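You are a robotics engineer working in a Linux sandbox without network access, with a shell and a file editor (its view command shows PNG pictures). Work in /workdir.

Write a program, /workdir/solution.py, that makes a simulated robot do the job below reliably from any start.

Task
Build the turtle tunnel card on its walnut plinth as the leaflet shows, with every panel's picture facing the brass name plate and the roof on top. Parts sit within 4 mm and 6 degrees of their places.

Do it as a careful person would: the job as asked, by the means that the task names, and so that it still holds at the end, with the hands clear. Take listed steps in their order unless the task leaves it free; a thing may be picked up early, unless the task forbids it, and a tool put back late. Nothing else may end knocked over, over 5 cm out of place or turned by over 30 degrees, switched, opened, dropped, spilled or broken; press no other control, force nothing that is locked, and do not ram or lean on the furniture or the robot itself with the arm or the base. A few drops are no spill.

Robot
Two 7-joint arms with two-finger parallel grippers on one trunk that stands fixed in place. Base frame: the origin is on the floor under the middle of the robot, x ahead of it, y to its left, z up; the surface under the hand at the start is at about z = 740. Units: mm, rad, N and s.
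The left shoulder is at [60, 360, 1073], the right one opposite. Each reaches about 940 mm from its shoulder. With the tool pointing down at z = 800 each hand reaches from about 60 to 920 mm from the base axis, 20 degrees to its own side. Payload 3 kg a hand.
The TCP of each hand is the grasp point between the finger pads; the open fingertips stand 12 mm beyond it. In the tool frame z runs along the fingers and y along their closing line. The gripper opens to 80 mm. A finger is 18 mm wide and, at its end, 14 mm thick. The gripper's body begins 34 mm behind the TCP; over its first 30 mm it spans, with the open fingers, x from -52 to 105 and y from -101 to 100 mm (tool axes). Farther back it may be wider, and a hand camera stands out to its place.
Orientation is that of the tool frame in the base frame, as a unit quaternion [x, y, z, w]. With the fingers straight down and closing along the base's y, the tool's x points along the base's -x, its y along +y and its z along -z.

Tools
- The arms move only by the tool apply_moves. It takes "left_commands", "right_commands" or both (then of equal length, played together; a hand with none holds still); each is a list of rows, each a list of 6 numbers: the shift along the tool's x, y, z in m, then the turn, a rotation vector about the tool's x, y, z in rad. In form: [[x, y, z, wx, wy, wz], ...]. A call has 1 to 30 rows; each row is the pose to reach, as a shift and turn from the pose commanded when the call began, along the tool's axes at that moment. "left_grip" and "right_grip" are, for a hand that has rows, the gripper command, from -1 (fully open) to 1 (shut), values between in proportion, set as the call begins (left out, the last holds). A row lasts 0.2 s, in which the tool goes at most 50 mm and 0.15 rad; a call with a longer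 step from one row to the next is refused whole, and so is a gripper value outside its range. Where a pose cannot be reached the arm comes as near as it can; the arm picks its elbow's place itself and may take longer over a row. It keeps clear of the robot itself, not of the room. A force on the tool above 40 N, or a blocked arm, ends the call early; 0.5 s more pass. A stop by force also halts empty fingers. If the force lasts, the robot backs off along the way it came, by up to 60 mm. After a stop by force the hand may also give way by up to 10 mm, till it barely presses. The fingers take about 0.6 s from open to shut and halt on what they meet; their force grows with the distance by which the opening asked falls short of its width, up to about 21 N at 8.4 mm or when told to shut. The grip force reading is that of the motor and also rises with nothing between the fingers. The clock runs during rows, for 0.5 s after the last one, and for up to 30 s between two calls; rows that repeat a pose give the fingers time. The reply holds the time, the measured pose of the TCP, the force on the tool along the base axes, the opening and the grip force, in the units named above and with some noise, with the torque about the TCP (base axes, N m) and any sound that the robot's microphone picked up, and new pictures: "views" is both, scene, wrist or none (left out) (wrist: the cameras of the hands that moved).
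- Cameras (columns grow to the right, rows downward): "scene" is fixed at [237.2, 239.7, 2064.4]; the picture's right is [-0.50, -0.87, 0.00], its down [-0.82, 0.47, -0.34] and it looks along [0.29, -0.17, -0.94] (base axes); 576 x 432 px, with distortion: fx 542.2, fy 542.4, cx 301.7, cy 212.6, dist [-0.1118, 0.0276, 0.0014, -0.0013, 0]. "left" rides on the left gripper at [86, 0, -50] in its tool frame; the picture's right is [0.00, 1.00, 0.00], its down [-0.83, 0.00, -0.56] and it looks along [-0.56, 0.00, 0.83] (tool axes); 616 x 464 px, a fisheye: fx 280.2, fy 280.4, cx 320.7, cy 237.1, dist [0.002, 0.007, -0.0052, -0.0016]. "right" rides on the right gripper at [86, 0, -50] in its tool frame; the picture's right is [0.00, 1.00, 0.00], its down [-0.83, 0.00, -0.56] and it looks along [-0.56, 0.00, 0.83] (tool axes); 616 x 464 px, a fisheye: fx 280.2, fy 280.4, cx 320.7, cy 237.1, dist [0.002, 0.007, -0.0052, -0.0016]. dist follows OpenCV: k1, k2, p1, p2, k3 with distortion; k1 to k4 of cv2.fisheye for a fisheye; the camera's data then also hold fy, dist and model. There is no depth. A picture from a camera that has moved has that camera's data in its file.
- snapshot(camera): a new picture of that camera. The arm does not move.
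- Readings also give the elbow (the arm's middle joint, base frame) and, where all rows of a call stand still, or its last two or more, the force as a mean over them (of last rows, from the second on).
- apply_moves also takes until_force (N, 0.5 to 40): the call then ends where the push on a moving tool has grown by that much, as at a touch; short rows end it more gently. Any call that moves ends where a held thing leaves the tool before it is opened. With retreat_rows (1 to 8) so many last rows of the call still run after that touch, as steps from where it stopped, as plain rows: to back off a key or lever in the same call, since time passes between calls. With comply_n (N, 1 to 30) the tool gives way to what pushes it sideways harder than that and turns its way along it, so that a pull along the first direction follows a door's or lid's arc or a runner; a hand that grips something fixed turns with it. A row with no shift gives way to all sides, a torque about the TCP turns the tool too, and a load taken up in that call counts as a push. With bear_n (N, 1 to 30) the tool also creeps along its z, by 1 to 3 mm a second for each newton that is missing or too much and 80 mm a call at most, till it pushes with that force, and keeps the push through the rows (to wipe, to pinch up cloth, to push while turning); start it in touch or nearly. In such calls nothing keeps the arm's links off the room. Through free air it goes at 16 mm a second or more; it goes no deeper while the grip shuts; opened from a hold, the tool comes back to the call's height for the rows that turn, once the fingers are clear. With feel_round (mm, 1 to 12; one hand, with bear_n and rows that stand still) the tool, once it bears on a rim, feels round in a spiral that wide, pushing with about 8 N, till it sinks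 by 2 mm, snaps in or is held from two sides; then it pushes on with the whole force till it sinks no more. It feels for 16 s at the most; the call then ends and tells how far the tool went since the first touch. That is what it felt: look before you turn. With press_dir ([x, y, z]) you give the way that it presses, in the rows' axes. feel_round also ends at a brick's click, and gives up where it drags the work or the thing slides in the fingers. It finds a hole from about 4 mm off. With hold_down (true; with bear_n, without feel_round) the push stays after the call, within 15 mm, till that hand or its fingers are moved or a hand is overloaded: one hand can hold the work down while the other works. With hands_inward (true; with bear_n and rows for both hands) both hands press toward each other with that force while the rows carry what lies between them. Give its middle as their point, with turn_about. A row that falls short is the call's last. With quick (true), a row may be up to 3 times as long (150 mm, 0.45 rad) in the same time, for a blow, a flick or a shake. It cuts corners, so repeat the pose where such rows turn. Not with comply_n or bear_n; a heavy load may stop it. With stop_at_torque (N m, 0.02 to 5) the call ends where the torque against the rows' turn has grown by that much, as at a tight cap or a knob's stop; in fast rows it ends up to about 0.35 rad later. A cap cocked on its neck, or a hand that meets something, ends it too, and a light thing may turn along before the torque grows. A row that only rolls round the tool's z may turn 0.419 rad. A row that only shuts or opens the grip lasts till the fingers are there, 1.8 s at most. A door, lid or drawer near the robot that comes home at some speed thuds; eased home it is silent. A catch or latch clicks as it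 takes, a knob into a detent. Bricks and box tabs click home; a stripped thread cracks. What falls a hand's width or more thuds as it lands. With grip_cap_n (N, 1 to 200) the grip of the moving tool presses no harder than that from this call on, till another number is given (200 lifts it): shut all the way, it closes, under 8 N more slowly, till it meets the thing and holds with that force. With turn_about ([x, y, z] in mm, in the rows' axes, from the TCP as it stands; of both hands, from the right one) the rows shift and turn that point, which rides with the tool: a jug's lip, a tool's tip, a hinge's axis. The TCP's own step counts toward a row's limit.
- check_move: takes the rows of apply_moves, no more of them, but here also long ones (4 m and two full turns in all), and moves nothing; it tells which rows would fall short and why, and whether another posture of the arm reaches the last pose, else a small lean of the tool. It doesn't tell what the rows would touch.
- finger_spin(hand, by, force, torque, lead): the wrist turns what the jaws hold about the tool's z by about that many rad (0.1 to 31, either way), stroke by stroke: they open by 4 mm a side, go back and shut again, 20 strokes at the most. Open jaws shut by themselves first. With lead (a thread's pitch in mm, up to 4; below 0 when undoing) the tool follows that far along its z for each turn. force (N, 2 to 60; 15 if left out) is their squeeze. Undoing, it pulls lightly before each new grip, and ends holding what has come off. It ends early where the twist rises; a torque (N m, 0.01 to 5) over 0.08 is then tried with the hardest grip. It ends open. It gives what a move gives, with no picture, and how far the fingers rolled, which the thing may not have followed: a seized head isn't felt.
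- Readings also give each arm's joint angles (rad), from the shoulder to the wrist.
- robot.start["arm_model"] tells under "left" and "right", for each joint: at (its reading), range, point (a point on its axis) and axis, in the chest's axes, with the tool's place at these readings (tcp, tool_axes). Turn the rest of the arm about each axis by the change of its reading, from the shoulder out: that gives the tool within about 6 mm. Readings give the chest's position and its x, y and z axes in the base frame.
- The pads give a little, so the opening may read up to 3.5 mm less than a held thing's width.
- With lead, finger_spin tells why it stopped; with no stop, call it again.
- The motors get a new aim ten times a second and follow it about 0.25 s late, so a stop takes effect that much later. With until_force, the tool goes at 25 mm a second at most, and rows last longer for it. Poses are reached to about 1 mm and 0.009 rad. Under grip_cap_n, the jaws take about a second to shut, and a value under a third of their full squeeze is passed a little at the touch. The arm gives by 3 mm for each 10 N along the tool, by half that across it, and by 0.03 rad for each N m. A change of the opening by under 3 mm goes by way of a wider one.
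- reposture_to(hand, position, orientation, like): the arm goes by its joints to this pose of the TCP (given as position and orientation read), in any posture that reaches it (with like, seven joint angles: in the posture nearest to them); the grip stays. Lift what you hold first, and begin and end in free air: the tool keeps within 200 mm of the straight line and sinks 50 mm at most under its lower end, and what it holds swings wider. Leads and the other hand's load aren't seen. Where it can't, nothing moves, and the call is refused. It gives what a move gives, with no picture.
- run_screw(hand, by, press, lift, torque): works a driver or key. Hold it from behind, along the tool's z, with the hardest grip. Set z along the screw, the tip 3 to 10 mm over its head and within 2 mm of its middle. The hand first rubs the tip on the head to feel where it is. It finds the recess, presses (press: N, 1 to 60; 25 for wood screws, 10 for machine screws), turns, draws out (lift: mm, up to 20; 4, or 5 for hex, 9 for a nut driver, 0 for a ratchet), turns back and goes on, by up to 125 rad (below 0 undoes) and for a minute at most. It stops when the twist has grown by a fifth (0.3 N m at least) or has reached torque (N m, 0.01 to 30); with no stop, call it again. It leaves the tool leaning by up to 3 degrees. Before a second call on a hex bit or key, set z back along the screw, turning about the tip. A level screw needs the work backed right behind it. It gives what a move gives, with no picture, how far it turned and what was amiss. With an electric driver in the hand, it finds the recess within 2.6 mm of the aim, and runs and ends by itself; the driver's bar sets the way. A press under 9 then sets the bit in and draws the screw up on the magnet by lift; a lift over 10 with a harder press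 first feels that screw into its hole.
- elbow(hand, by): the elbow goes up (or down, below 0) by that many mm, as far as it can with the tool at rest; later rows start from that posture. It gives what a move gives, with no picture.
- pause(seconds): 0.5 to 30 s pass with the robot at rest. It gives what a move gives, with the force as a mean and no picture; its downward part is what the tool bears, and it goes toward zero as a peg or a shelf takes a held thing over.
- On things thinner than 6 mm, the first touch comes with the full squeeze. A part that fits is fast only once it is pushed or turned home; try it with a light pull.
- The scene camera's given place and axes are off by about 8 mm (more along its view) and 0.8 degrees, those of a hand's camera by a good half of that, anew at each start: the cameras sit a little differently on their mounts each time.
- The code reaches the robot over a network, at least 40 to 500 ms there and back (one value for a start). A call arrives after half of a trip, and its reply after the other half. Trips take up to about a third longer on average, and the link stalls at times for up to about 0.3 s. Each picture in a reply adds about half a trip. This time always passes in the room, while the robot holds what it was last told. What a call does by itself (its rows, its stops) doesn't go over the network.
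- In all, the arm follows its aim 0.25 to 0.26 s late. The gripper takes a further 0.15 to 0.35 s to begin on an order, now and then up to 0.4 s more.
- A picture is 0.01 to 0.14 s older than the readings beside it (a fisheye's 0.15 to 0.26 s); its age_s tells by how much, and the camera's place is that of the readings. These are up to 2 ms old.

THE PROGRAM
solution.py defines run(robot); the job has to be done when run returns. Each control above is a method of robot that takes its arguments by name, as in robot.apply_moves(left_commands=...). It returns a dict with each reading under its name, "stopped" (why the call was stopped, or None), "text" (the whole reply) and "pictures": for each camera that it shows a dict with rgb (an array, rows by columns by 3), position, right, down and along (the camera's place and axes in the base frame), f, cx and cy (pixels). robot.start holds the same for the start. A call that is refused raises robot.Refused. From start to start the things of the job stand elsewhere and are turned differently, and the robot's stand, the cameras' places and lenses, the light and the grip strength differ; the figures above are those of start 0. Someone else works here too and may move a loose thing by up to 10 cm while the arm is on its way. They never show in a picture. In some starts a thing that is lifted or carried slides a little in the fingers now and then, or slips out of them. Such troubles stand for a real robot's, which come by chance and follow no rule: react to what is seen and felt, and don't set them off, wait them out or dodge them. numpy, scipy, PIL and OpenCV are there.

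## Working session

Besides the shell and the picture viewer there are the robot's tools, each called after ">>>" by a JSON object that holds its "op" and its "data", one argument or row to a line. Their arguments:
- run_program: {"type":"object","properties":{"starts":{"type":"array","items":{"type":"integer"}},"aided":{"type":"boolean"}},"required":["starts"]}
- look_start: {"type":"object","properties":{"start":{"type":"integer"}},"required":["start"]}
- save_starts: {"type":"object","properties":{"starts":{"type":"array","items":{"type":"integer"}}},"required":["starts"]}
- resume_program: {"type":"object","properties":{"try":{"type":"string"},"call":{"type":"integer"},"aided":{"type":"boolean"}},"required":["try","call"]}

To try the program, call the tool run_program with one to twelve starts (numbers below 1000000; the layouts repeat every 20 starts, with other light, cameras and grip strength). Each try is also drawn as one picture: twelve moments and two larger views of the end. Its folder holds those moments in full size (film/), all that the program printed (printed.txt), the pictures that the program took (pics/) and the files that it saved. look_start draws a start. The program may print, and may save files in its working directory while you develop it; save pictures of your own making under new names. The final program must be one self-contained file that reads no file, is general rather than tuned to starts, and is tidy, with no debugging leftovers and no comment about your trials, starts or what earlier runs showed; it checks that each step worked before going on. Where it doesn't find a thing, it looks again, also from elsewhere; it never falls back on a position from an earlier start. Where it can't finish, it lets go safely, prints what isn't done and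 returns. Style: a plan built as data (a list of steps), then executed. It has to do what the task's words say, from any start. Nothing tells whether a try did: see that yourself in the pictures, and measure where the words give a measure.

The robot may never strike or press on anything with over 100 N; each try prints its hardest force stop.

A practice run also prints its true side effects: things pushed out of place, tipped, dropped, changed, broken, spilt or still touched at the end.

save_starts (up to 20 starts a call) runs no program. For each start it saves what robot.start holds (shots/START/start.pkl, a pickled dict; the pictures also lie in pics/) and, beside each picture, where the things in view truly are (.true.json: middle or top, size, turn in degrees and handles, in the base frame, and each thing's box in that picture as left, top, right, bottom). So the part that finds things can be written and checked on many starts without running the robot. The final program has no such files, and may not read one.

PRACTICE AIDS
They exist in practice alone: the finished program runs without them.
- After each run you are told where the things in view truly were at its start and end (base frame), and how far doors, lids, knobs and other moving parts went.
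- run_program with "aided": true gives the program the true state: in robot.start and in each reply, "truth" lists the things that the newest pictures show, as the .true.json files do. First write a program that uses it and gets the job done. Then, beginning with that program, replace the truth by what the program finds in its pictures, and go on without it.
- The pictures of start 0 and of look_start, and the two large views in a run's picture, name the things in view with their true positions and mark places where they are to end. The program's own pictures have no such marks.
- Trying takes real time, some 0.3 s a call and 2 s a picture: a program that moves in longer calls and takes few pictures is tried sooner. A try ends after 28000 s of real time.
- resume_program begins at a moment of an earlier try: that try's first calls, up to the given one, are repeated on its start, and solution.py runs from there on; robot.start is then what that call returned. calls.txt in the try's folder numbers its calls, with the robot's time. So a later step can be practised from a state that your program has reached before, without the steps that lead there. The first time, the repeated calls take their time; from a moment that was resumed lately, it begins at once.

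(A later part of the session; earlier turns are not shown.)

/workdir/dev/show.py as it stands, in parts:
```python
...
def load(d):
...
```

```bash
cd /workdir; cat dev/rec.py dev/show.py dev/common.py dev/sumry.py; cat src/*.py dev/rec.py | diff - solution.py && echo same
```

```text
# ---- development recorder
import pickle as _pk, time as _tm, os as _os
_B=[None]; _R=[None]
def _pv(T): return np.r_[T[:3,3],Rotation.from_matrix(T[:3,:3]).as_euler('xyz',degrees=True)]
def _rel(t):
    if t.pose is None: return None
    p=_B[0].plinth
    return _pv(t.pose if t is p or p.pose is None or t.name=='card' else inverse(p.pose)@t.pose)
class _Rec:
    def __init__(s,robot):
        s._r=robot; s.start=robot.start; s.Refused=robot.Refused; s._f=open('log.pkl','wb'); _pk.dump(('start',{},robot.start),s._f); s.last=robot.start; s.n=0; s.t=0
    def __getattr__(s,name):
        def call(**kw):
            try: r=getattr(s._r,name)(**kw)
            except s.Refused as e:
                print(f'   [{s.n}] TROUBLE refused',name,kw.get('hand'),str(e)[:200]); raise
            s.n+=1
            b=_B[0]
            r['_state']=dict(things={t.name:t.pose for t in b.things},hands=[(h.mount_error,h.camera_offset,h.aim) for h in b.hands],built=len(b.built)) if b else None
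            _pk.dump((name,kw,r),s._f); s._f.flush(); s.last=r; s.t=r.get('t',s.t)
            sd='left' if 'left_commands' in kw or kw.get('hand')=='left' else 'right'
            if 'until_force' in kw or 'bear_n' in kw or (r.get('stopped')) or kw.get(sd+'_grip')==1:
                print(f'   [{s.n} t={s.t}] {sd} at',np.array(r[sd+'_position']),'F',np.array(r[sd+'_contact_force']),'w',r[sd+'_gripper_width'],'STOP '+r['stopped'][:90] if r.get('stopped') else '')
            for l in r.get('text','').split('\n'):
                if any(w in l for w in ('sound','heard','thud','click','out of reach','would meet')): print(f'   [{s.n}] NOTE:',l[:200])
            return r
        return call
_settle=settle
def settle(thing,guesses,*a,**k):
    b=_settle(thing,guesses,*a,**k)
    print(f'   [{_R[0].n}] settle {thing.name[:10]:10s}',_rel(thing),f'sup {b:.2f}','moved',np.array(gap(guesses[0],thing.pose)))
    return b
_meas=Bench.measure
def _m(s,part,guesses,*a,**k):
    p0=guesses[0]; b=_meas(s,part,guesses,*a,**k)
    print(f'   [{_R[0].n}] measure {part.name[:10]:10s}',_rel(part),f'sup {b:.2f}','moved',np.array(gap(p0,part.pose)),'plinth',_pv(s.plinth.pose)[[0,1,5]]); return b
Bench.measure=_m
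_binit=Bench.__init__
def _init(s,*a): _binit(s,*a); _B[0]=s
Bench.__init__=_init
_cg=Builder.choose_grip
def _choose(s,step,*a,**k):
    r=_cg(s,step,*a,**k); print(f'== {step.name} [{_R[0].n} t={_R[0].t} cpu={_tm.process_time():.0f}]',r[0].side,_pv(r[1])); return r
Builder.choose_grip=_choose
_tinit=Trouble.__init__
def _ti(s,*a): print(f'   [{_R[0].n}] TROUBLE',*a); Exception.__init__(s,*a)
Trouble.__init__=_ti
_run=run
def run(robot):
    np.set_printoptions(suppress=True,linewidth=170,precision=2)
    _R[0]=_Rec(robot)
    import sys,io
    out=sys.stdout; f=open('trace.txt','w'); sys.stdout=f
    try: _run(_R[0])
    except Exception as e:
        import traceback; print(traceback.format_exc()); print('Stopped CRASH',repr(e)[:100])
    finally:
        sys.stdout=out; f.close()
        for l in open('trace.txt'):
            if 'TROUBLE' in l or l.startswith('Stopped'): print(l.strip()[:110])
from common import *
def load(d):
    log=readlog(d); arms=Arms(Fake(log[0][2])); vs={}
    kinds={s.name:s for s in PLAN}
    for i,(n,kw,r) in enumerate(log[1:],1):
        if 'left_position' in r:
            for h in arms.hands: h.read(r)
        if n=='snapshot':
            h={'left':arms.hands[0],'right':arms.hands[1]}.get(kw['camera'])
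            v=View(r['pictures'][kw['camera']],h,[(x.tool,hand_boxes(x.opening)) for x in arms.hands]); v.tool=h.tool if h else None; v.call=i; v.truth=r.get('truth'); vs[i]=v
            v.tools=[x.tool for x in arms.hands]
    st=log[-1][2]['_state']
    for h,x in zip(arms.hands,st['hands']): h.mount_error,h.camera_offset=x[:2]
    def things(i):
        st=log[min(i,len(log)-1)][2]['_state']['things']
        return [Thing(n,PLINTH,WALNUT,p) if n=='plinth' else Thing(n,kinds[n].kind,kinds[n].colour,p) for n,p in st.items()]
    return log,arms,vs,things
if __name__=='__main__':
    log,arms,vs,things=load(sys.argv[1]); ims=[]
    plain='-p' in sys.argv
    for a in [a for a in sys.argv[2:] if a!='-p']:
        i=int(a); 
        if i not in vs: print('no view',i,sorted(vs)); continue
        j=i
        while j in vs: j+=1
        th=things(j)
        im=np.ascontiguousarray(draw(vs[i],[] if plain else th,th,s=1 if len(sys.argv)>7 else 2)); cv2.putText(im,a,(5,20),0,.7,(255,255,0),2); ims.append(im)
    sheet(ims,3 if len(sys.argv)>7 else 2)
import sys,pickle,glob
src=''.join(open(f).read() for f in sorted(glob.glob('/workdir/src/*.py')))
exec(compile(src,'/workdir/dev/_all.py','exec'),globals()); open('/workdir/dev/_all.py','w').write(src)
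np.set_printoptions(suppress=True,linewidth=170,precision=2)
def draw(view,things,allthings=None,s=2,crop=None):
    im=cv2.resize(view.picture['rgb'],None,fx=s,fy=s,interpolation=cv2.INTER_CUBIC)
    for t in things:
        if t.pose is None: continue
        sm=view.edge_samples(t,allthings or things)
        if not len(sm): continue
        f,o,n=view.find_edges(t.pose,sm,2)
        for u,g in zip(view.project(transform(t.pose,sm[:,:3])),f&(abs(o)<1)):
            cv2.circle(im,tuple(np.round(((u+.5)*s-.5)*8).astype(int)),9,(0,255,0) if g else (255,0,0),-1,cv2.LINE_AA,3)
    if crop: im=im[crop[1]*s:crop[3]*s,crop[0]*s:crop[2]*s]
    return im[::-1,::-1] if view.hand else im
def sheet(ims,cols,out='/tmp/m.png'):
    ims=list(ims); h=max(i.shape[0] for i in ims); w=max(i.shape[1] for i in ims)
    ims=[np.pad(i,((0,h-i.shape[0]),(0,w-i.shape[1]),(0,0))) for i in ims]
    while len(ims)%cols: ims.append(ims[0]*0)
    cv2.imwrite(out,np.vstack([np.hstack(ims[i:i+cols]) for i in range(0,len(ims),cols)])[:,:,::-1])
def pv(T): v=to_vector(T); return np.r_[v[:3],Rotation.from_matrix(T[:3,:3]).as_euler('xyz',degrees=True)]
def readlog(d):
    out=[]; f=open(f'/workdir/runs/{d}/log.pkl','rb')
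    while True:
        try: out.append(pickle.load(f))
        except EOFError: return out
class Fake:
    def __init__(s,start): s.start=start
def logviews(d):
    log=readlog(d); arms=Arms(Fake(log[0][2])); vs=[]
    for i,(n,kw,r) in enumerate(log[1:],1):
        if 'left_position' in r:
            for h in arms.hands: h.read(r)
        if n=='snapshot':
            h={'left':arms.hands[0],'right':arms.hands[1]}.get(kw['camera'])
            v=View(r['pictures'][kw['camera']],h,[(x.tool,hand_boxes(x.opening)) for x in arms.hands]); v.tool=h.tool if h else None; v.call=i; v.truth=r.get('truth'); vs.append(v)
    return arms,vs
class T:
    def __init__(s,shape,pose,name=''): s.shape=shape; s.pose=pose; s.name=name
import sys,re,glob
for d in sorted(glob.glob(f'/workdir/runs/{sys.argv[1]}_*')):
    L=open(d+'/trace.txt').read().split('\n'); cur=None; out=[]; n=0; sup=[]
    for l in L:
        if l.startswith('=='):
            if cur: out.append(f'{cur}{n-3 or ""}')
            cur=l.split()[1][:3]; n=0
        if ' measure ' in l:
            n+=1; m=re.search(r'sup (\S+) moved \[ *(\S+) +([^\] ]+)',l); sup.append(float(m[1]))
            if float(m[2])>2.5 or float(m[3])>2: out.append(f'<{l.split()[0]}{m[2]},{m[3]}>')
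    out.append(f'{cur}{n-3 or ""}')
    print(d.split('/')[-1],' '.join(out),'minsup',min(sup or [0]))
same
```

>>> {"op": "run_program", "data": {
  "starts": [16,18,14,20,21,22,23,24],
  "aided": true
}}

```text
start 16: the program ran to its end; ended at 413 s after 254 calls; force stops 0; side effects: none; picture: runs/015_start16/film.png
truly, at the start (base frame, mm): grooved side wall middle [722.0, 104.0, 805.0], turned -90.0 degrees; grooved side wall middle [722.0, -144.0, 805.0], turned 90.0 degrees; cream window panel middle [770.0, -252.0, 791.0], turned -90.0 degrees; pink coral panel middle [589.0, 212.0, 791.0], turned -90.0 degrees; green turtle panel middle [770.0, 212.0, 791.0], turned -90.0 degrees; teal wave panel middle [700.0, -252.0, 791.0], turned -90.0 degrees; blue bubble panel middle [680.0, 212.0, 791.0], turned -90.0 degrees; walnut roof middle [587.0, -310.0, 764.0], turned -161.0 degrees; walnut plinth middle [680.0, -20.0, 763.0], turned -90.0 degrees; tunnel card board middle [677.0, -20.0, 752.0], turned -90.0 degrees
truly, at the end (base frame, mm): grooved side wall middle [688.0, 37.0, 813.0], turned -90.0 degrees; grooved side wall middle [688.0, -76.0, 813.0], turned 90.0 degrees; cream window panel middle [652.0, -19.0, 815.0], turned -90.0 degrees; pink coral panel middle [671.0, -20.0, 815.0], turned -90.0 degrees; green turtle panel middle [689.0, -21.0, 815.0], turned -90.0 degrees; teal wave panel middle [707.0, -18.0, 815.0], turned -90.0 degrees; walnut roof middle [688.0, -20.0, 870.0], turned -90.0 degrees

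start 18: the program ran to its end; ended at 422 s after 258 calls; force stops 0; side effects: none; picture: runs/015_start18/film.png
truly, at the start (base frame, mm): grooved side wall middle [672.0, 154.0, 805.0], turned -90.0 degrees; grooved side wall middle [672.0, -94.0, 805.0], turned 90.0 degrees; cream window panel middle [720.0, -202.0, 791.0], turned -90.0 degrees; pink coral panel middle [539.0, 262.0, 791.0], turned -90.0 degrees; green turtle panel middle [720.0, 262.0, 791.0], turned -90.0 degrees; teal wave panel middle [650.0, -202.0, 791.0], turned -90.0 degrees; blue bubble panel middle [630.0, 262.0, 791.0], turned -90.0 degrees; walnut roof middle [523.0, -211.0, 764.0], turned 91.0 degrees; walnut plinth middle [629.0, 30.0, 763.0], turned -90.0 degrees; tunnel card board middle [627.0, 30.0, 752.0], turned -90.0 degrees
truly, at the end (base frame, mm): grooved side wall middle [640.0, 87.0, 813.0], turned -90.0 degrees; grooved side wall middle [639.0, -26.0, 813.0], turned 90.0 degrees; cream window panel middle [604.0, 31.0, 815.0], turned -90.0 degrees; pink coral panel middle [622.0, 30.0, 815.0], turned -90.0 degrees; green turtle panel middle [640.0, 30.0, 815.0], turned -90.0 degrees; teal wave panel middle [658.0, 30.0, 815.0], turned -90.0 degrees; walnut roof middle [640.0, 31.0, 871.0], turned 90.0 degrees

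start 14: the program ran to its end; ended at 580 s after 297 calls; force stops 0; side effects: none; picture: runs/015_start14/film.png
truly, at the start (base frame, mm): grooved side wall middle [722.0, 104.0, 805.0], turned -90.0 degrees; grooved side wall middle [722.0, -144.0, 805.0], turned 90.0 degrees; cream window panel middle [770.0, -252.0, 791.0], turned -90.0 degrees; pink coral panel middle [589.0, 212.0, 791.0], turned -90.0 degrees; green turtle panel middle [770.0, 212.0, 791.0], turned -90.0 degrees; teal wave panel middle [700.0, -252.0, 791.0], turned -90.0 degrees; blue bubble panel middle [680.0, 212.0, 791.0], turned -90.0 degrees; walnut roof middle [564.0, -213.0, 764.0], turned -21.0 degrees; walnut plinth middle [680.0, -20.0, 763.0], turned -90.0 degrees; tunnel card board middle [677.0, -20.0, 752.0], turned -90.0 degrees; tunnel card leaflet middle [942.0, -20.0, 873.0], turned -90.0 degrees
truly, at the end (base frame, mm): grooved side wall middle [686.0, 37.0, 813.0], turned -90.0 degrees; grooved side wall middle [686.0, -76.0, 813.0], turned 90.0 degrees; cream window panel middle [770.0, -252.0, 791.0], turned -90.0 degrees; pink coral panel middle [589.0, 212.0, 791.0], turned -90.0 degrees; green turtle panel middle [733.0, 216.0, 759.0], turned -92.0 degrees; teal wave panel middle [704.0, -20.0, 815.0], turned -90.0 degrees; blue bubble panel middle [723.0, -20.0, 815.0], turned -90.0 degrees; walnut roof middle [564.0, -213.0, 764.0], turned -21.0 degrees
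[165] TROUBLE a move was stopped: stopped in row 9 (left hand): the held thing left the tool; the commanded po
[219] TROUBLE the part is not to be seen
[256] TROUBLE the part is not to be seen
[293] TROUBLE the part is not to be seen
[297] TROUBLE the green turtle panel could not be placed
Stopped, as the green turtle panel could not be placed. Not in place: green turtle panel, pink coral panel, cr

start 20: the program ran to its end; ended at 477 s after 258 calls; force stops 0; side effects: none; picture: runs/015_start20/film.png
truly, at the start (base frame, mm): grooved side wall middle [672.0, 154.0, 805.0], turned -90.0 degrees; grooved side wall middle [672.0, -94.0, 805.0], turned 90.0 degrees; cream window panel middle [719.0, -202.0, 791.0], turned -90.0 degrees; pink coral panel middle [540.0, 262.0, 791.0], turned -90.0 degrees; green turtle panel middle [720.0, 262.0, 791.0], turned -90.0 degrees; teal wave panel middle [650.0, -202.0, 791.0], turned -90.0 degrees; blue bubble panel middle [630.0, 262.0, 791.0], turned -90.0 degrees; walnut roof middle [519.0, -270.0, 764.0], turned -101.0 degrees; walnut plinth middle [629.0, 30.0, 763.0], turned -90.0 degrees; tunnel card board middle [627.0, 30.0, 752.0], turned -90.0 degrees
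truly, at the end (base frame, mm): grooved side wall middle [638.0, 87.0, 813.0], turned -90.0 degrees; grooved side wall middle [638.0, -27.0, 813.0], turned 90.0 degrees; cream window panel middle [602.0, 30.0, 815.0], turned -90.0 degrees; pink coral panel middle [620.0, 30.0, 815.0], turned -90.0 degrees; green turtle panel middle [638.0, 30.0, 815.0], turned -90.0 degrees; teal wave panel middle [656.0, 30.0, 815.0], turned -90.0 degrees; walnut roof middle [638.0, 29.0, 871.0], turned -90.0 degrees

start 21: the program ran to its end; ended at 424 s after 255 calls; force stops 0; side effects: none; picture: runs/015_start21/film.png
truly, at the start (base frame, mm): grooved side wall middle [672.0, 204.0, 805.0], turned -90.0 degrees; grooved side wall middle [672.0, -44.0, 805.0], turned 90.0 degrees; cream window panel middle [720.0, -152.0, 791.0], turned -90.0 degrees; pink coral panel middle [539.0, 312.0, 791.0], turned -90.0 degrees; green turtle panel middle [720.0, 312.0, 791.0], turned -90.0 degrees; teal wave panel middle [650.0, -152.0, 791.0], turned -90.0 degrees; blue bubble panel middle [630.0, 312.0, 791.0], turned -90.0 degrees; walnut roof middle [458.0, -32.0, 761.0], turned 162.0 degrees; walnut plinth middle [629.0, 80.0, 763.0], turned -90.0 degrees; tunnel card board middle [627.0, 80.0, 752.0], turned -90.0 degrees
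truly, at the end (base frame, mm): grooved side wall middle [640.0, 137.0, 813.0], turned -90.0 degrees; grooved side wall middle [640.0, 24.0, 813.0], turned 90.0 degrees; cream window panel middle [604.0, 82.0, 815.0], turned -90.0 degrees; pink coral panel middle [622.0, 81.0, 815.0], turned -90.0 degrees; green turtle panel middle [640.0, 81.0, 815.0], turned -90.0 degrees; teal wave panel middle [658.0, 81.0, 815.0], turned -90.0 degrees; walnut roof middle [639.0, 80.0, 870.0], turned 90.0 degrees

start 22: the program ran to its end; ended at 409 s after 258 calls; force stops 0; side effects: none; picture: runs/015_start22/film.png
truly, at the start (base frame, mm): grooved side wall middle [672.0, 154.0, 805.0], turned -90.0 degrees; grooved side wall middle [672.0, -94.0, 805.0], turned 90.0 degrees; cream window panel middle [720.0, -202.0, 791.0], turned -90.0 degrees; pink coral panel middle [539.0, 262.0, 791.0], turned -90.0 degrees; green turtle panel middle [720.0, 262.0, 791.0], turned -90.0 degrees; teal wave panel middle [650.0, -202.0, 791.0], turned -90.0 degrees; blue bubble panel middle [630.0, 262.0, 791.0], turned -90.0 degrees; walnut roof middle [540.0, -233.0, 764.0], turned 8.0 degrees; walnut plinth middle [629.0, 30.0, 763.0], turned -90.0 degrees; tunnel card board middle [627.0, 30.0, 752.0], turned -90.0 degrees; tunnel card leaflet middle [892.0, 30.0, 873.0], turned -90.0 degrees
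truly, at the end (base frame, mm): grooved side wall middle [639.0, 87.0, 813.0], turned -90.0 degrees; grooved side wall middle [640.0, -26.0, 813.0], turned 90.0 degrees; cream window panel middle [603.0, 29.0, 815.0], turned -90.0 degrees; pink coral panel middle [622.0, 30.0, 815.0], turned -90.0 degrees; green turtle panel middle [640.0, 30.0, 815.0], turned -90.0 degrees; teal wave panel middle [658.0, 31.0, 815.0], turned -90.0 degrees; walnut roof middle [640.0, 31.0, 870.0], turned 90.0 degrees

start 23: the program ran to its end; ended at 529 s after 250 calls; force stops 0; side effects: none; picture: runs/015_start23/film.png
truly, at the start (base frame, mm): grooved side wall middle [722.0, 254.0, 805.0], turned -90.0 degrees; grooved side wall middle [722.0, 6.0, 805.0], turned 90.0 degrees; cream window panel middle [769.0, -102.0, 791.0], turned -90.0 degrees; pink coral panel middle [590.0, 362.0, 791.0], turned -90.0 degrees; green turtle panel middle [770.0, 362.0, 791.0], turned -90.0 degrees; teal wave panel middle [700.0, -102.0, 791.0], turned -90.0 degrees; blue bubble panel middle [680.0, 362.0, 791.0], turned -90.0 degrees; walnut roof middle [541.0, -117.0, 763.0], turned -4.0 degrees; walnut plinth middle [679.0, 130.0, 763.0], turned -90.0 degrees; tunnel card board middle [677.0, 130.0, 752.0], turned -90.0 degrees
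truly, at the end (base frame, mm): grooved side wall middle [687.0, 187.0, 813.0], turned -90.0 degrees; grooved side wall middle [687.0, 74.0, 813.0], turned 90.0 degrees; cream window panel middle [769.0, -102.0, 791.0], turned -90.0 degrees; pink coral panel middle [590.0, 362.0, 791.0], turned -90.0 degrees; green turtle panel middle [770.0, 362.0, 791.0], turned -90.0 degrees; teal wave panel middle [700.0, -102.0, 791.0], turned -90.0 degrees; blue bubble panel middle [724.0, 130.0, 815.0], turned -90.0 degrees; walnut roof middle [541.0, -117.0, 763.0], turned -4.0 degrees
[116] TROUBLE the part is not in its place
[159] TROUBLE the part is not where it was
[201] TROUBLE the part is not where it was
[246] TROUBLE the part is not to be seen
[250] TROUBLE the blue bubble panel could not be placed
Stopped, as the blue bubble panel could not be placed. Not in place: blue bubble panel, teal wave panel, green

start 24: the program ran to its end; ended at 438 s after 263 calls; force stops 0; side effects: none; picture: runs/015_start24/film.png
truly, at the start (base frame, mm): grooved side wall middle [672.0, 154.0, 805.0], turned -90.0 degrees; grooved side wall middle [672.0, -94.0, 805.0], turned 90.0 degrees; cream window panel middle [720.0, -202.0, 791.0], turned -90.0 degrees; pink coral panel middle [539.0, 262.0, 791.0], turned -90.0 degrees; green turtle panel middle [720.0, 262.0, 791.0], turned -90.0 degrees; teal wave panel middle [650.0, -202.0, 791.0], turned -90.0 degrees; blue bubble panel middle [630.0, 262.0, 791.0], turned -90.0 degrees; walnut roof middle [500.0, -156.0, 764.0], turned -75.0 degrees; walnut plinth middle [629.0, 30.0, 763.0], turned -90.0 degrees; tunnel card board middle [627.0, 30.0, 752.0], turned -90.0 degrees
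truly, at the end (base frame, mm): grooved side wall middle [637.0, 87.0, 813.0], turned -90.0 degrees; grooved side wall middle [637.0, -26.0, 813.0], turned 90.0 degrees; cream window panel middle [601.0, 31.0, 815.0], turned -90.0 degrees; pink coral panel middle [619.0, 31.0, 815.0], turned -90.0 degrees; green turtle panel middle [637.0, 31.0, 815.0], turned -90.0 degrees; teal wave panel middle [656.0, 30.0, 815.0], turned -90.0 degrees; walnut roof middle [637.0, 30.0, 870.0], turned -89.0 degrees
```

```bash
cd /workdir; python dev/sumry.py 015; grep -n -A22 "== blue" runs/015_start23/trace.txt | head -60; cd dev; python show.py 015_start23 115 116
```

```text
015_start14 lef rig1 blu <[138]3.79,0.03> tea gre-3 minsup 0.83
015_start16 lef rig blu tea gre pin cre roo minsup 0.74
015_start18 lef rig blu tea gre pin <[218]3.64,0.31> cre roo minsup 0.76
015_start20 lef rig blu tea gre pin cre roo minsup 0.77
015_start21 lef rig blu tea gre pin cre roo minsup 0.72
015_start22 lef rig blu tea gre pin cre roo minsup 0.7
015_start23 lef rig blu blu-3 blu-3 minsup 0.57
015_start24 lef1 rig blu tea gre pin cre roo minsup 0.7
31:== blue bubble panel [88 t=184.4 cpu=41] left [  0.    0.   75.5 180.    0.   90. ]
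32-   [97] settle blue bubbl [ -4.15 232.06 -23.59   0.01  -3.7    0.04] sup 0.97 moved [0.19 0.2 ]
33-   [99 t=209.5] left at [677.9 361.9 826.4] F [-0.5  0.9 -0.1] w 24.0 
34-   [100 t=211.5] left at [677.9 361.8 826.4] F [ 0.6 -1.2 -0.3] w 1.5 
35-   [104] measure blue bubbl [ 36.57   0.4  109.91  -0.39  -0.4    0.1 ] sup 0.87 moved [0.73 0.16] plinth [686.87 129.81   0.05]
36-   [107] measure blue bubbl [35.84  0.53 86.84  0.33  0.09  0.17] sup 0.88 moved [0.43 0.07] plinth [686.76 129.48  -0.02]
37-   [109 t=227.5] left at [724.1 129.5 927.1] F [-0.3 -0.8 -1.2] w 1.5 
38-   [110 t=232.7] left at [723.6 129.6 857.7] F [0.1 0.1 0.1] w 1.5 
39-   [111 t=235.4] left at [723.7 129.3 850.6] F [-0.1 -0.8  2.2] w 1.5 
40-   [116] measure blue bubbl [36.06  0.53 -0.21 -0.15  0.06 -0.29] sup 0.57 moved [1.22 0.49] plinth [686.76 129.48  -0.02]
41-   [116] TROUBLE the part is not in its place
42-blue bubble panel: the part is not in its place.
43-   [129] settle card       [687.49 130.22 774.79   0.    -0.01   0.13] sup 0.88 moved [1.04 0.16]
44-   [137] settle blue bubbl [ 55.99  -1.56 -23.65   0.04  -0.44  -0.92] sup 0.38 moved [10.97  3.68]
45-   [145] settle blue bubbl [ 42.78  93.6  -23.05   0.3    0.52   7.59] sup 0.51 moved [68.79  8.34]
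46-   [154] settle blue bubbl [ 43.12 -96.06 -23.54   0.37  -0.74  -9.01] sup 0.62 moved [72.06  9.57]
47:== blue bubble panel [154 t=320.9 cpu=55] left [  0.  -12.   75.5 180.  -14.   90. ]
48-   [159] settle blue bubbl [ 42.28 -93.63 -23.56   0.4   -1.36 -10.6 ] sup 0.25 moved [2.57 1.71]
49-   [159] TROUBLE the part is not where it was
50-blue bubble panel: the part is not where it was.
51-   [171] settle card       [687.82 130.41 774.79   0.    -0.01   0.08] sup 0.81 moved [0.38 0.05]
52-   [179] settle blue bubbl [ 71.36  41.12 -22.72   0.01  -4.54  -0.34] sup 0.45 moved [35.2   0.64]
53-   [187] settle blue bubbl [ 62.38  40.24 -22.6   -1.04  10.25  -8.39] sup 0.48 moved [ 9.82 10.41]
54-   [196] settle blue bubbl [ 42.38 -95.11 -23.6    0.37  -0.59  -9.1 ] sup 0.66 moved [71.6   9.71]
55:== blue bubble panel [196 t=410.2 cpu=68] left [  0.  -12.   75.5 180.  -14.   90. ]
56-   [201] settle blue bubbl [ 41.81 -93.39 -23.6    0.4   -1.74 -11.  ] sup 0.21 moved [1.81 2.21]
57-   [201] TROUBLE the part is not where it was
58-blue bubble panel: the part is not where it was.
59-   [213] settle card       [687.65 130.31 774.79   0.    -0.01   0.19] sup 0.79 moved [0.2  0.11]
60-   [221] settle blue bubbl [ 57.95   9.83 -23.59  -0.05   1.71   3.14] sup 0.46 moved [8.93 6.52]
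61-   [229] settle blue bubbl [ 62.37  33.2  -22.54  -1.11  11.25  -8.33] sup 0.49 moved [ 6.65 10.98]
62-   [238] settle blue bubbl [ 68.16 -31.11 -23.63  -0.23  -0.45   5.75] sup 0.53 moved [58.47  6.75]
63-   [246] settle blue bubbl [ 60.62   3.63 -23.26  -0.03   4.08  -0.44] sup 0.43 moved [14.57  8.09]
64-   [246] TROUBLE the part is not to be seen
65-blue bubble panel: the part is not to be seen.
66-   [250] TROUBLE the blue bubble panel could not be placed
67-Stopped, as the blue bubble panel could not be placed. Not in place: blue bubble panel, teal wave panel, green turtle panel, pink coral panel, cream window panel, roof.
```

View /tmp/m.png

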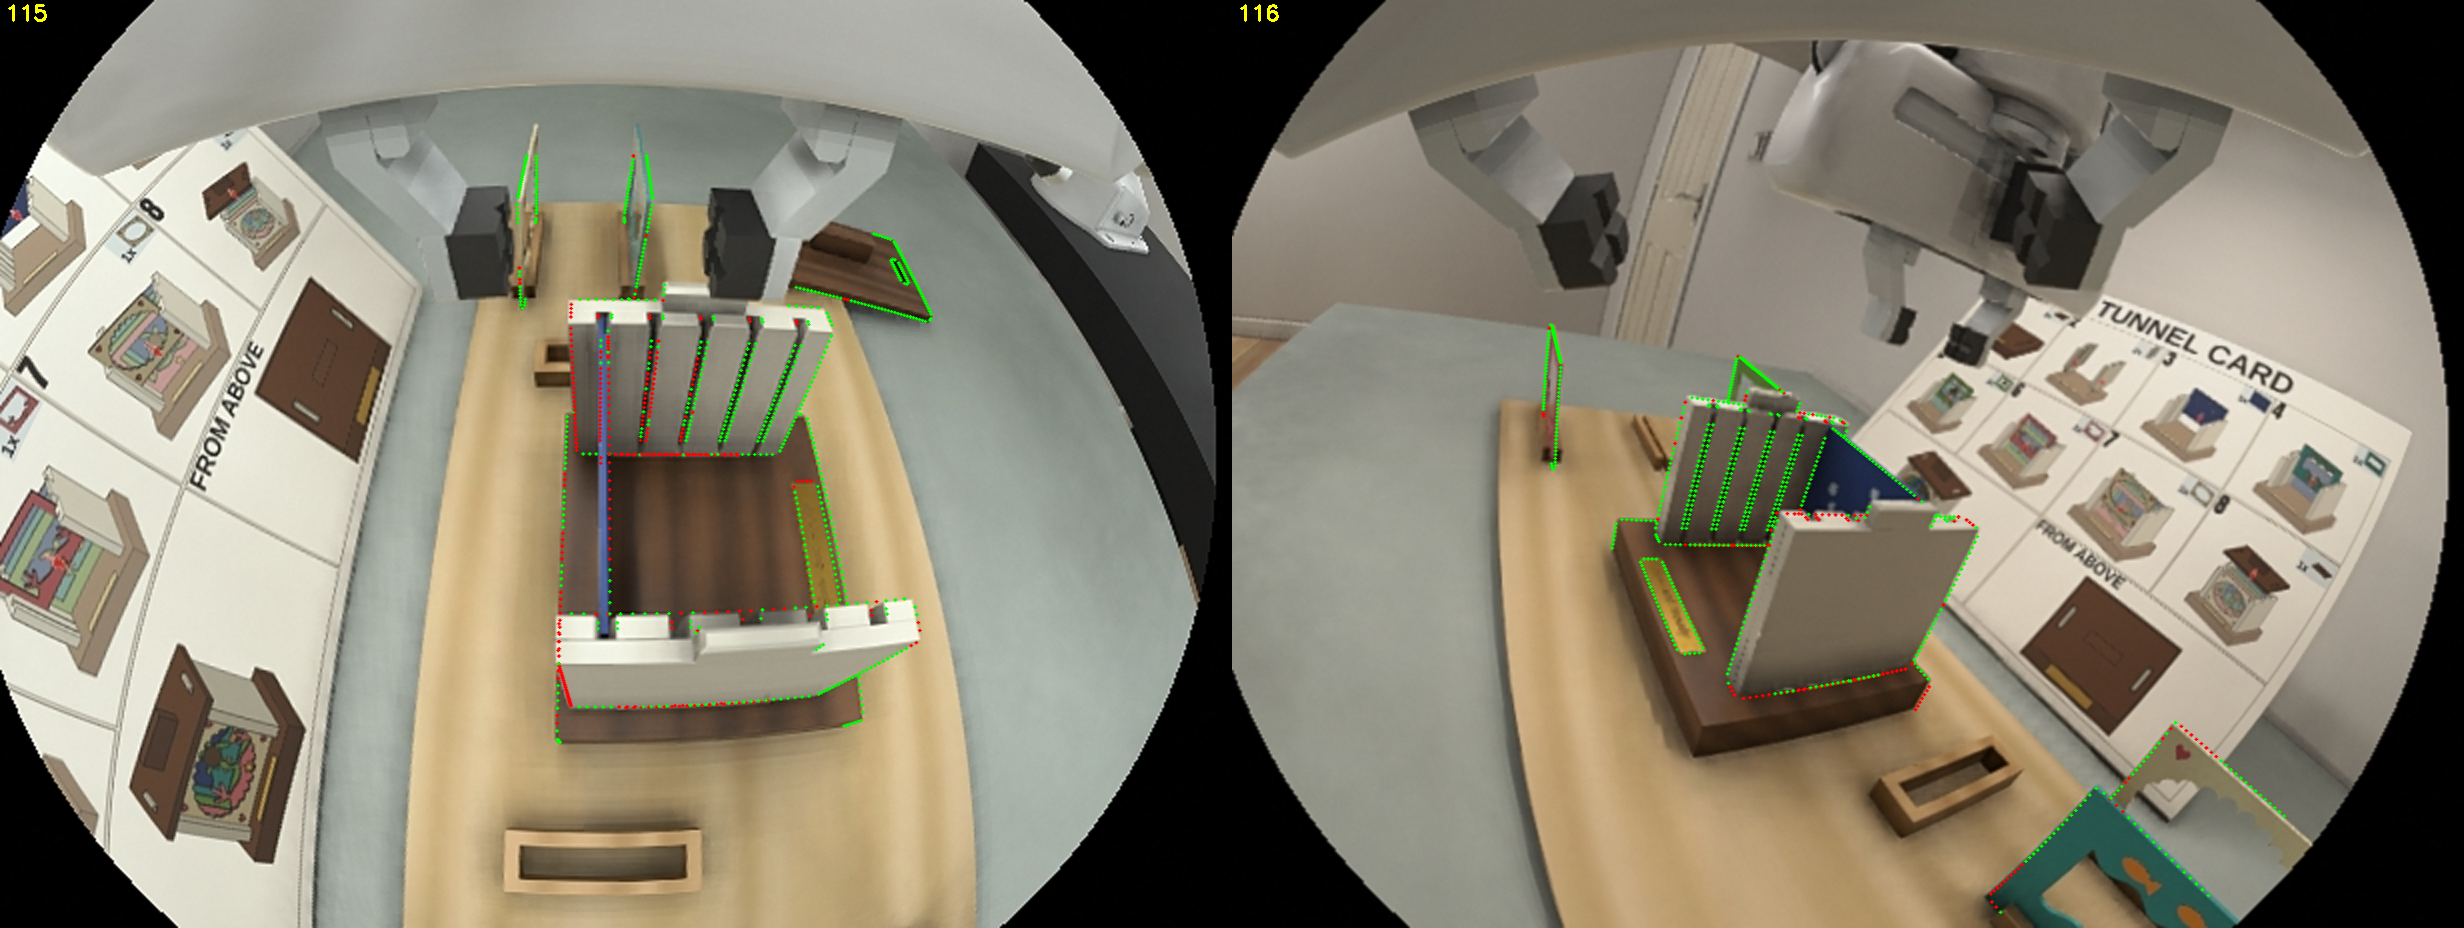

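```bash
cd /workdir; grep -A14 "== green" runs/015_start14/trace.txt | head -40; sed -n 160,200p runs/015_start14/calls.txt | cut -c1-150; cd dev; python - <<'E'
from show import *
log,arms,vs,things=load('015_start14')
print([i for i in vs if i>160][:20])
n,kw,r=log[165]
print(np.array(kw['left_commands'])[:,:3]*1000); print(r['text'][:600])
for t in vs[[i for i in vs if i>180][0]].truth: print(t)
E
```

```text
== green turtle panel [150 t=287.2 cpu=44] left [  0.    0.   75.5 180.    0.   90. ]
   [160] settle green turt [ 87.18 231.8  -24.02  -0.04  -5.01   0.07] sup 0.91 moved [0.28 0.7 ]
   [162 t=311.5] left at [766.3 212.2 824.6] F [-0.5  0.1  0.4] w 24.4 
   [163 t=313.3] left at [766.1 212.2 824.7] F [ 0.  -0.2  0.4] w 1.4 
   [165 t=318.0] left at [744.  155.8 957. ] F [-0.9 -2.3  0.5] w 0.0 STOP stopped in row 9 (left hand): the held thing left the tool; the commanded pose is now the 
   [165] NOTE: heard: thud
   [165] TROUBLE a move was stopped: stopped in row 9 (left hand): the held thing left the tool; the commanded pose is now the measured one
green turtle panel: a move was stopped: stopped in row 9 (left hand): the held thing left the tool; the commanded pose is now the measured one.
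   [182] settle card       [687.   -19.34 773.96  -0.    -0.    -0.05] sup 0.85 moved [0.65 0.22]
   [192] settle green turt [ -2.39 194.84 -22.25  -0.    11.89   0.05] sup 0.36 moved [38.53 15.89]
   [202] settle green turt [  23.85 -193.92  -22.65    0.75   -7.28   -7.59] sup 0.33 moved [15.41 10.51]
   [211] settle green turt [ 42.96 199.27 -22.96  -0.01  -5.66   0.02] sup 0.38 moved [41.26  1.66]
   [219] settle green turt [ -6.11 129.14 -23.04  -0.03  -6.32   0.45] sup 0.38 moved [0.18 2.36]
   [219] TROUBLE the part is not to be seen
green turtle panel: the part is not to be seen.
160 305.7 s snapshot
161 308.2 s apply_moves
162 311.5 s apply_moves
163 313.3 s apply_moves
164 315.4 s apply_moves
165 318.0 s apply_moves
166 319.8 s apply_moves
167 321.8 s apply_moves
168 323.5 s apply_moves
169 325.5 s reposture_to
170 327.3 s reposture_to
171 329.1 s reposture_to
172 330.9 s reposture_to
173 332.8 s apply_moves
174 334.2 s apply_moves
175 336.5 s reposture_to
176 338.2 s reposture_to
177 338.5 s snapshot
178 340.4 s reposture_to
179 342.7 s reposture_to
180 344.3 s reposture_to
181 346.7 s reposture_to
182 347.0 s snapshot
183 353.7 s reposture_to
184 355.4 s reposture_to
185 358.9 s reposture_to
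186 359.3 s snapshot
187 362.0 s reposture_to
188 362.3 s snapshot
189 364.8 s reposture_to
190 365.1 s snapshot
191 367.7 s reposture_to
192 368.0 s snapshot
193 374.0 s reposture_to
194 376.7 s reposture_to
195 379.4 s reposture_to
196 379.7 s snapshot
197 382.6 s reposture_to
198 382.9 s snapshot
199 385.4 s reposture_to
200 385.7 s snapshot
[177, 182, 186, 188, 190, 192, 196, 198, 200, 202, 205, 207, 209, 211, 213, 215, 217, 219, 226, 231]
[[  -0.      1.2   -13.47]
 [  -0.      3.61  -40.41]
 [  -0.      6.02  -67.35]
 [  -0.01    8.42  -94.29]
 [  -0.01    9.62 -107.77]
 [ -12.91    5.28 -108.15]
 [ -38.7    -3.42 -108.93]
 [ -64.5   -12.12 -109.7 ]
 [ -90.3   -20.82 -110.48]
 [-116.1   -29.52 -111.25]
 [-141.89  -38.22 -112.03]
 [-167.69  -46.92 -112.8 ]
 [-193.49  -55.62 -113.58]
 [-219.28  -64.32 -114.35]
 [-232.18  -68.67 -114.74]
 [-232.18  -68.67 -114.74]]
t: 318.0
left_position: [744.0, 155.8, 957.0]
left_orientation: [0.706, 0.707, 0.024, 0.023]
left_contact_force: [-0.9, -2.3, 0.5]
left_wrist_torque: [0.25, -0.05, -0.02]
left_gripper_width: 0.0
left_grip_force: 24.9
left_joint angles: [0.241, 0.586, 0.065, 1.543, -0.066, 0.951, -1.241]
left_elbow: [292.2, 294.8, 1289.2]
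right_position: [578.7, -114.7, 953.5]
right_orientation: [-0.503, 0.793, -0.04, 0.34]
right_contact_force: [0.6, -2.7, -0.6]
right_wrist_torque: [0.13, 0.01, 0.06]
right_gripper_width: 79.9
right_grip_force: 0.0
right_joint angles: [0.452, 0.18, -0.017, 2.527, -0.033, -0.262,
{'name': 'grooved side wall', 'centre': [686.0, 37.0, 813.0], 'size': [12.0, 96.0, 108.0], 'yaw': -90.0, 'tilt': 0, 'foot_top_z': [759.0, 867.0]}
{'name': 'grooved side wall', 'centre': [686.0, -76.0, 813.0], 'size': [12.0, 96.0, 108.0], 'yaw': 90.0, 'tilt': 0, 'foot_top_z': [759.0, 867.0]}
{'name': 'cream window panel', 'centre': [770.0, -252.0, 791.0], 'size': [110.0, 2.0, 80.0], 'yaw': -90.0, 'tilt': 4, 'foot_top_z': [751.0, 831.0]}
{'name': 'pink coral panel', 'centre': [589.0, 212.0, 791.0], 'size': [110.0, 2.0, 80.0], 'yaw': -90.0, 'tilt': 4, 'foot_top_z': [751.0, 831.0]}
{'name': 'green turtle panel', 'centre': [733.0, 216.0, 759.0], 'size': [110.0, 2.0, 80.0], 'yaw': -92.0, 'tilt': 99, 'foot_top_z': [751.0, 767.0]}
{'name': 'teal wave panel', 'centre': [704.0, -20.0, 815.0], 'size': [110.0, 2.0, 80.0], 'yaw': -90.0, 'tilt': 0, 'foot_top_z': [775.0, 855.0]}
{'name': 'blue bubble panel', 'centre': [723.0, -20.0, 815.0], 'size': [110.0, 2.0, 80.0], 'yaw': -90.0, 'tilt': 0, 'foot_top_z': [775.0, 855.0]}
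{'name': 'walnut roof', 'centre': [564.0, -213.0, 764.0], 'size': [144.0, 100.0, 27.0], 'yaw': -21.0, 'tilt': 0, 'foot_top_z': [751.0, 778.0]}
{'name': 'walnut plinth', 'centre': [679.0, -20.0, 763.0], 'size': [150.0, 121.0, 24.0], 'yaw': -90.0, 'tilt': 0, 'foot_top_z': [751.0, 775.0]}
{'name': 'tunnel card board', 'centre': [677.0, -20.0, 752.0], 'size': [620.0, 250.0, 25.0], 'yaw': -90.0, 'tilt': 0, 'foot_top_z': [740.0, 765.0]}
{'name': 'tunnel card leaflet', 'centre': [942.0, -20.0, 873.0], 'size': [420.0, 193.0, 265.0], 'yaw': -90.0, 'tilt': 0, 'foot_top_z': [740.0, 1005.0]}
```

```bash
cd /workdir/dev; python show.py 015_start14 186 188 190 192 -p
```

```text
(no output)
```

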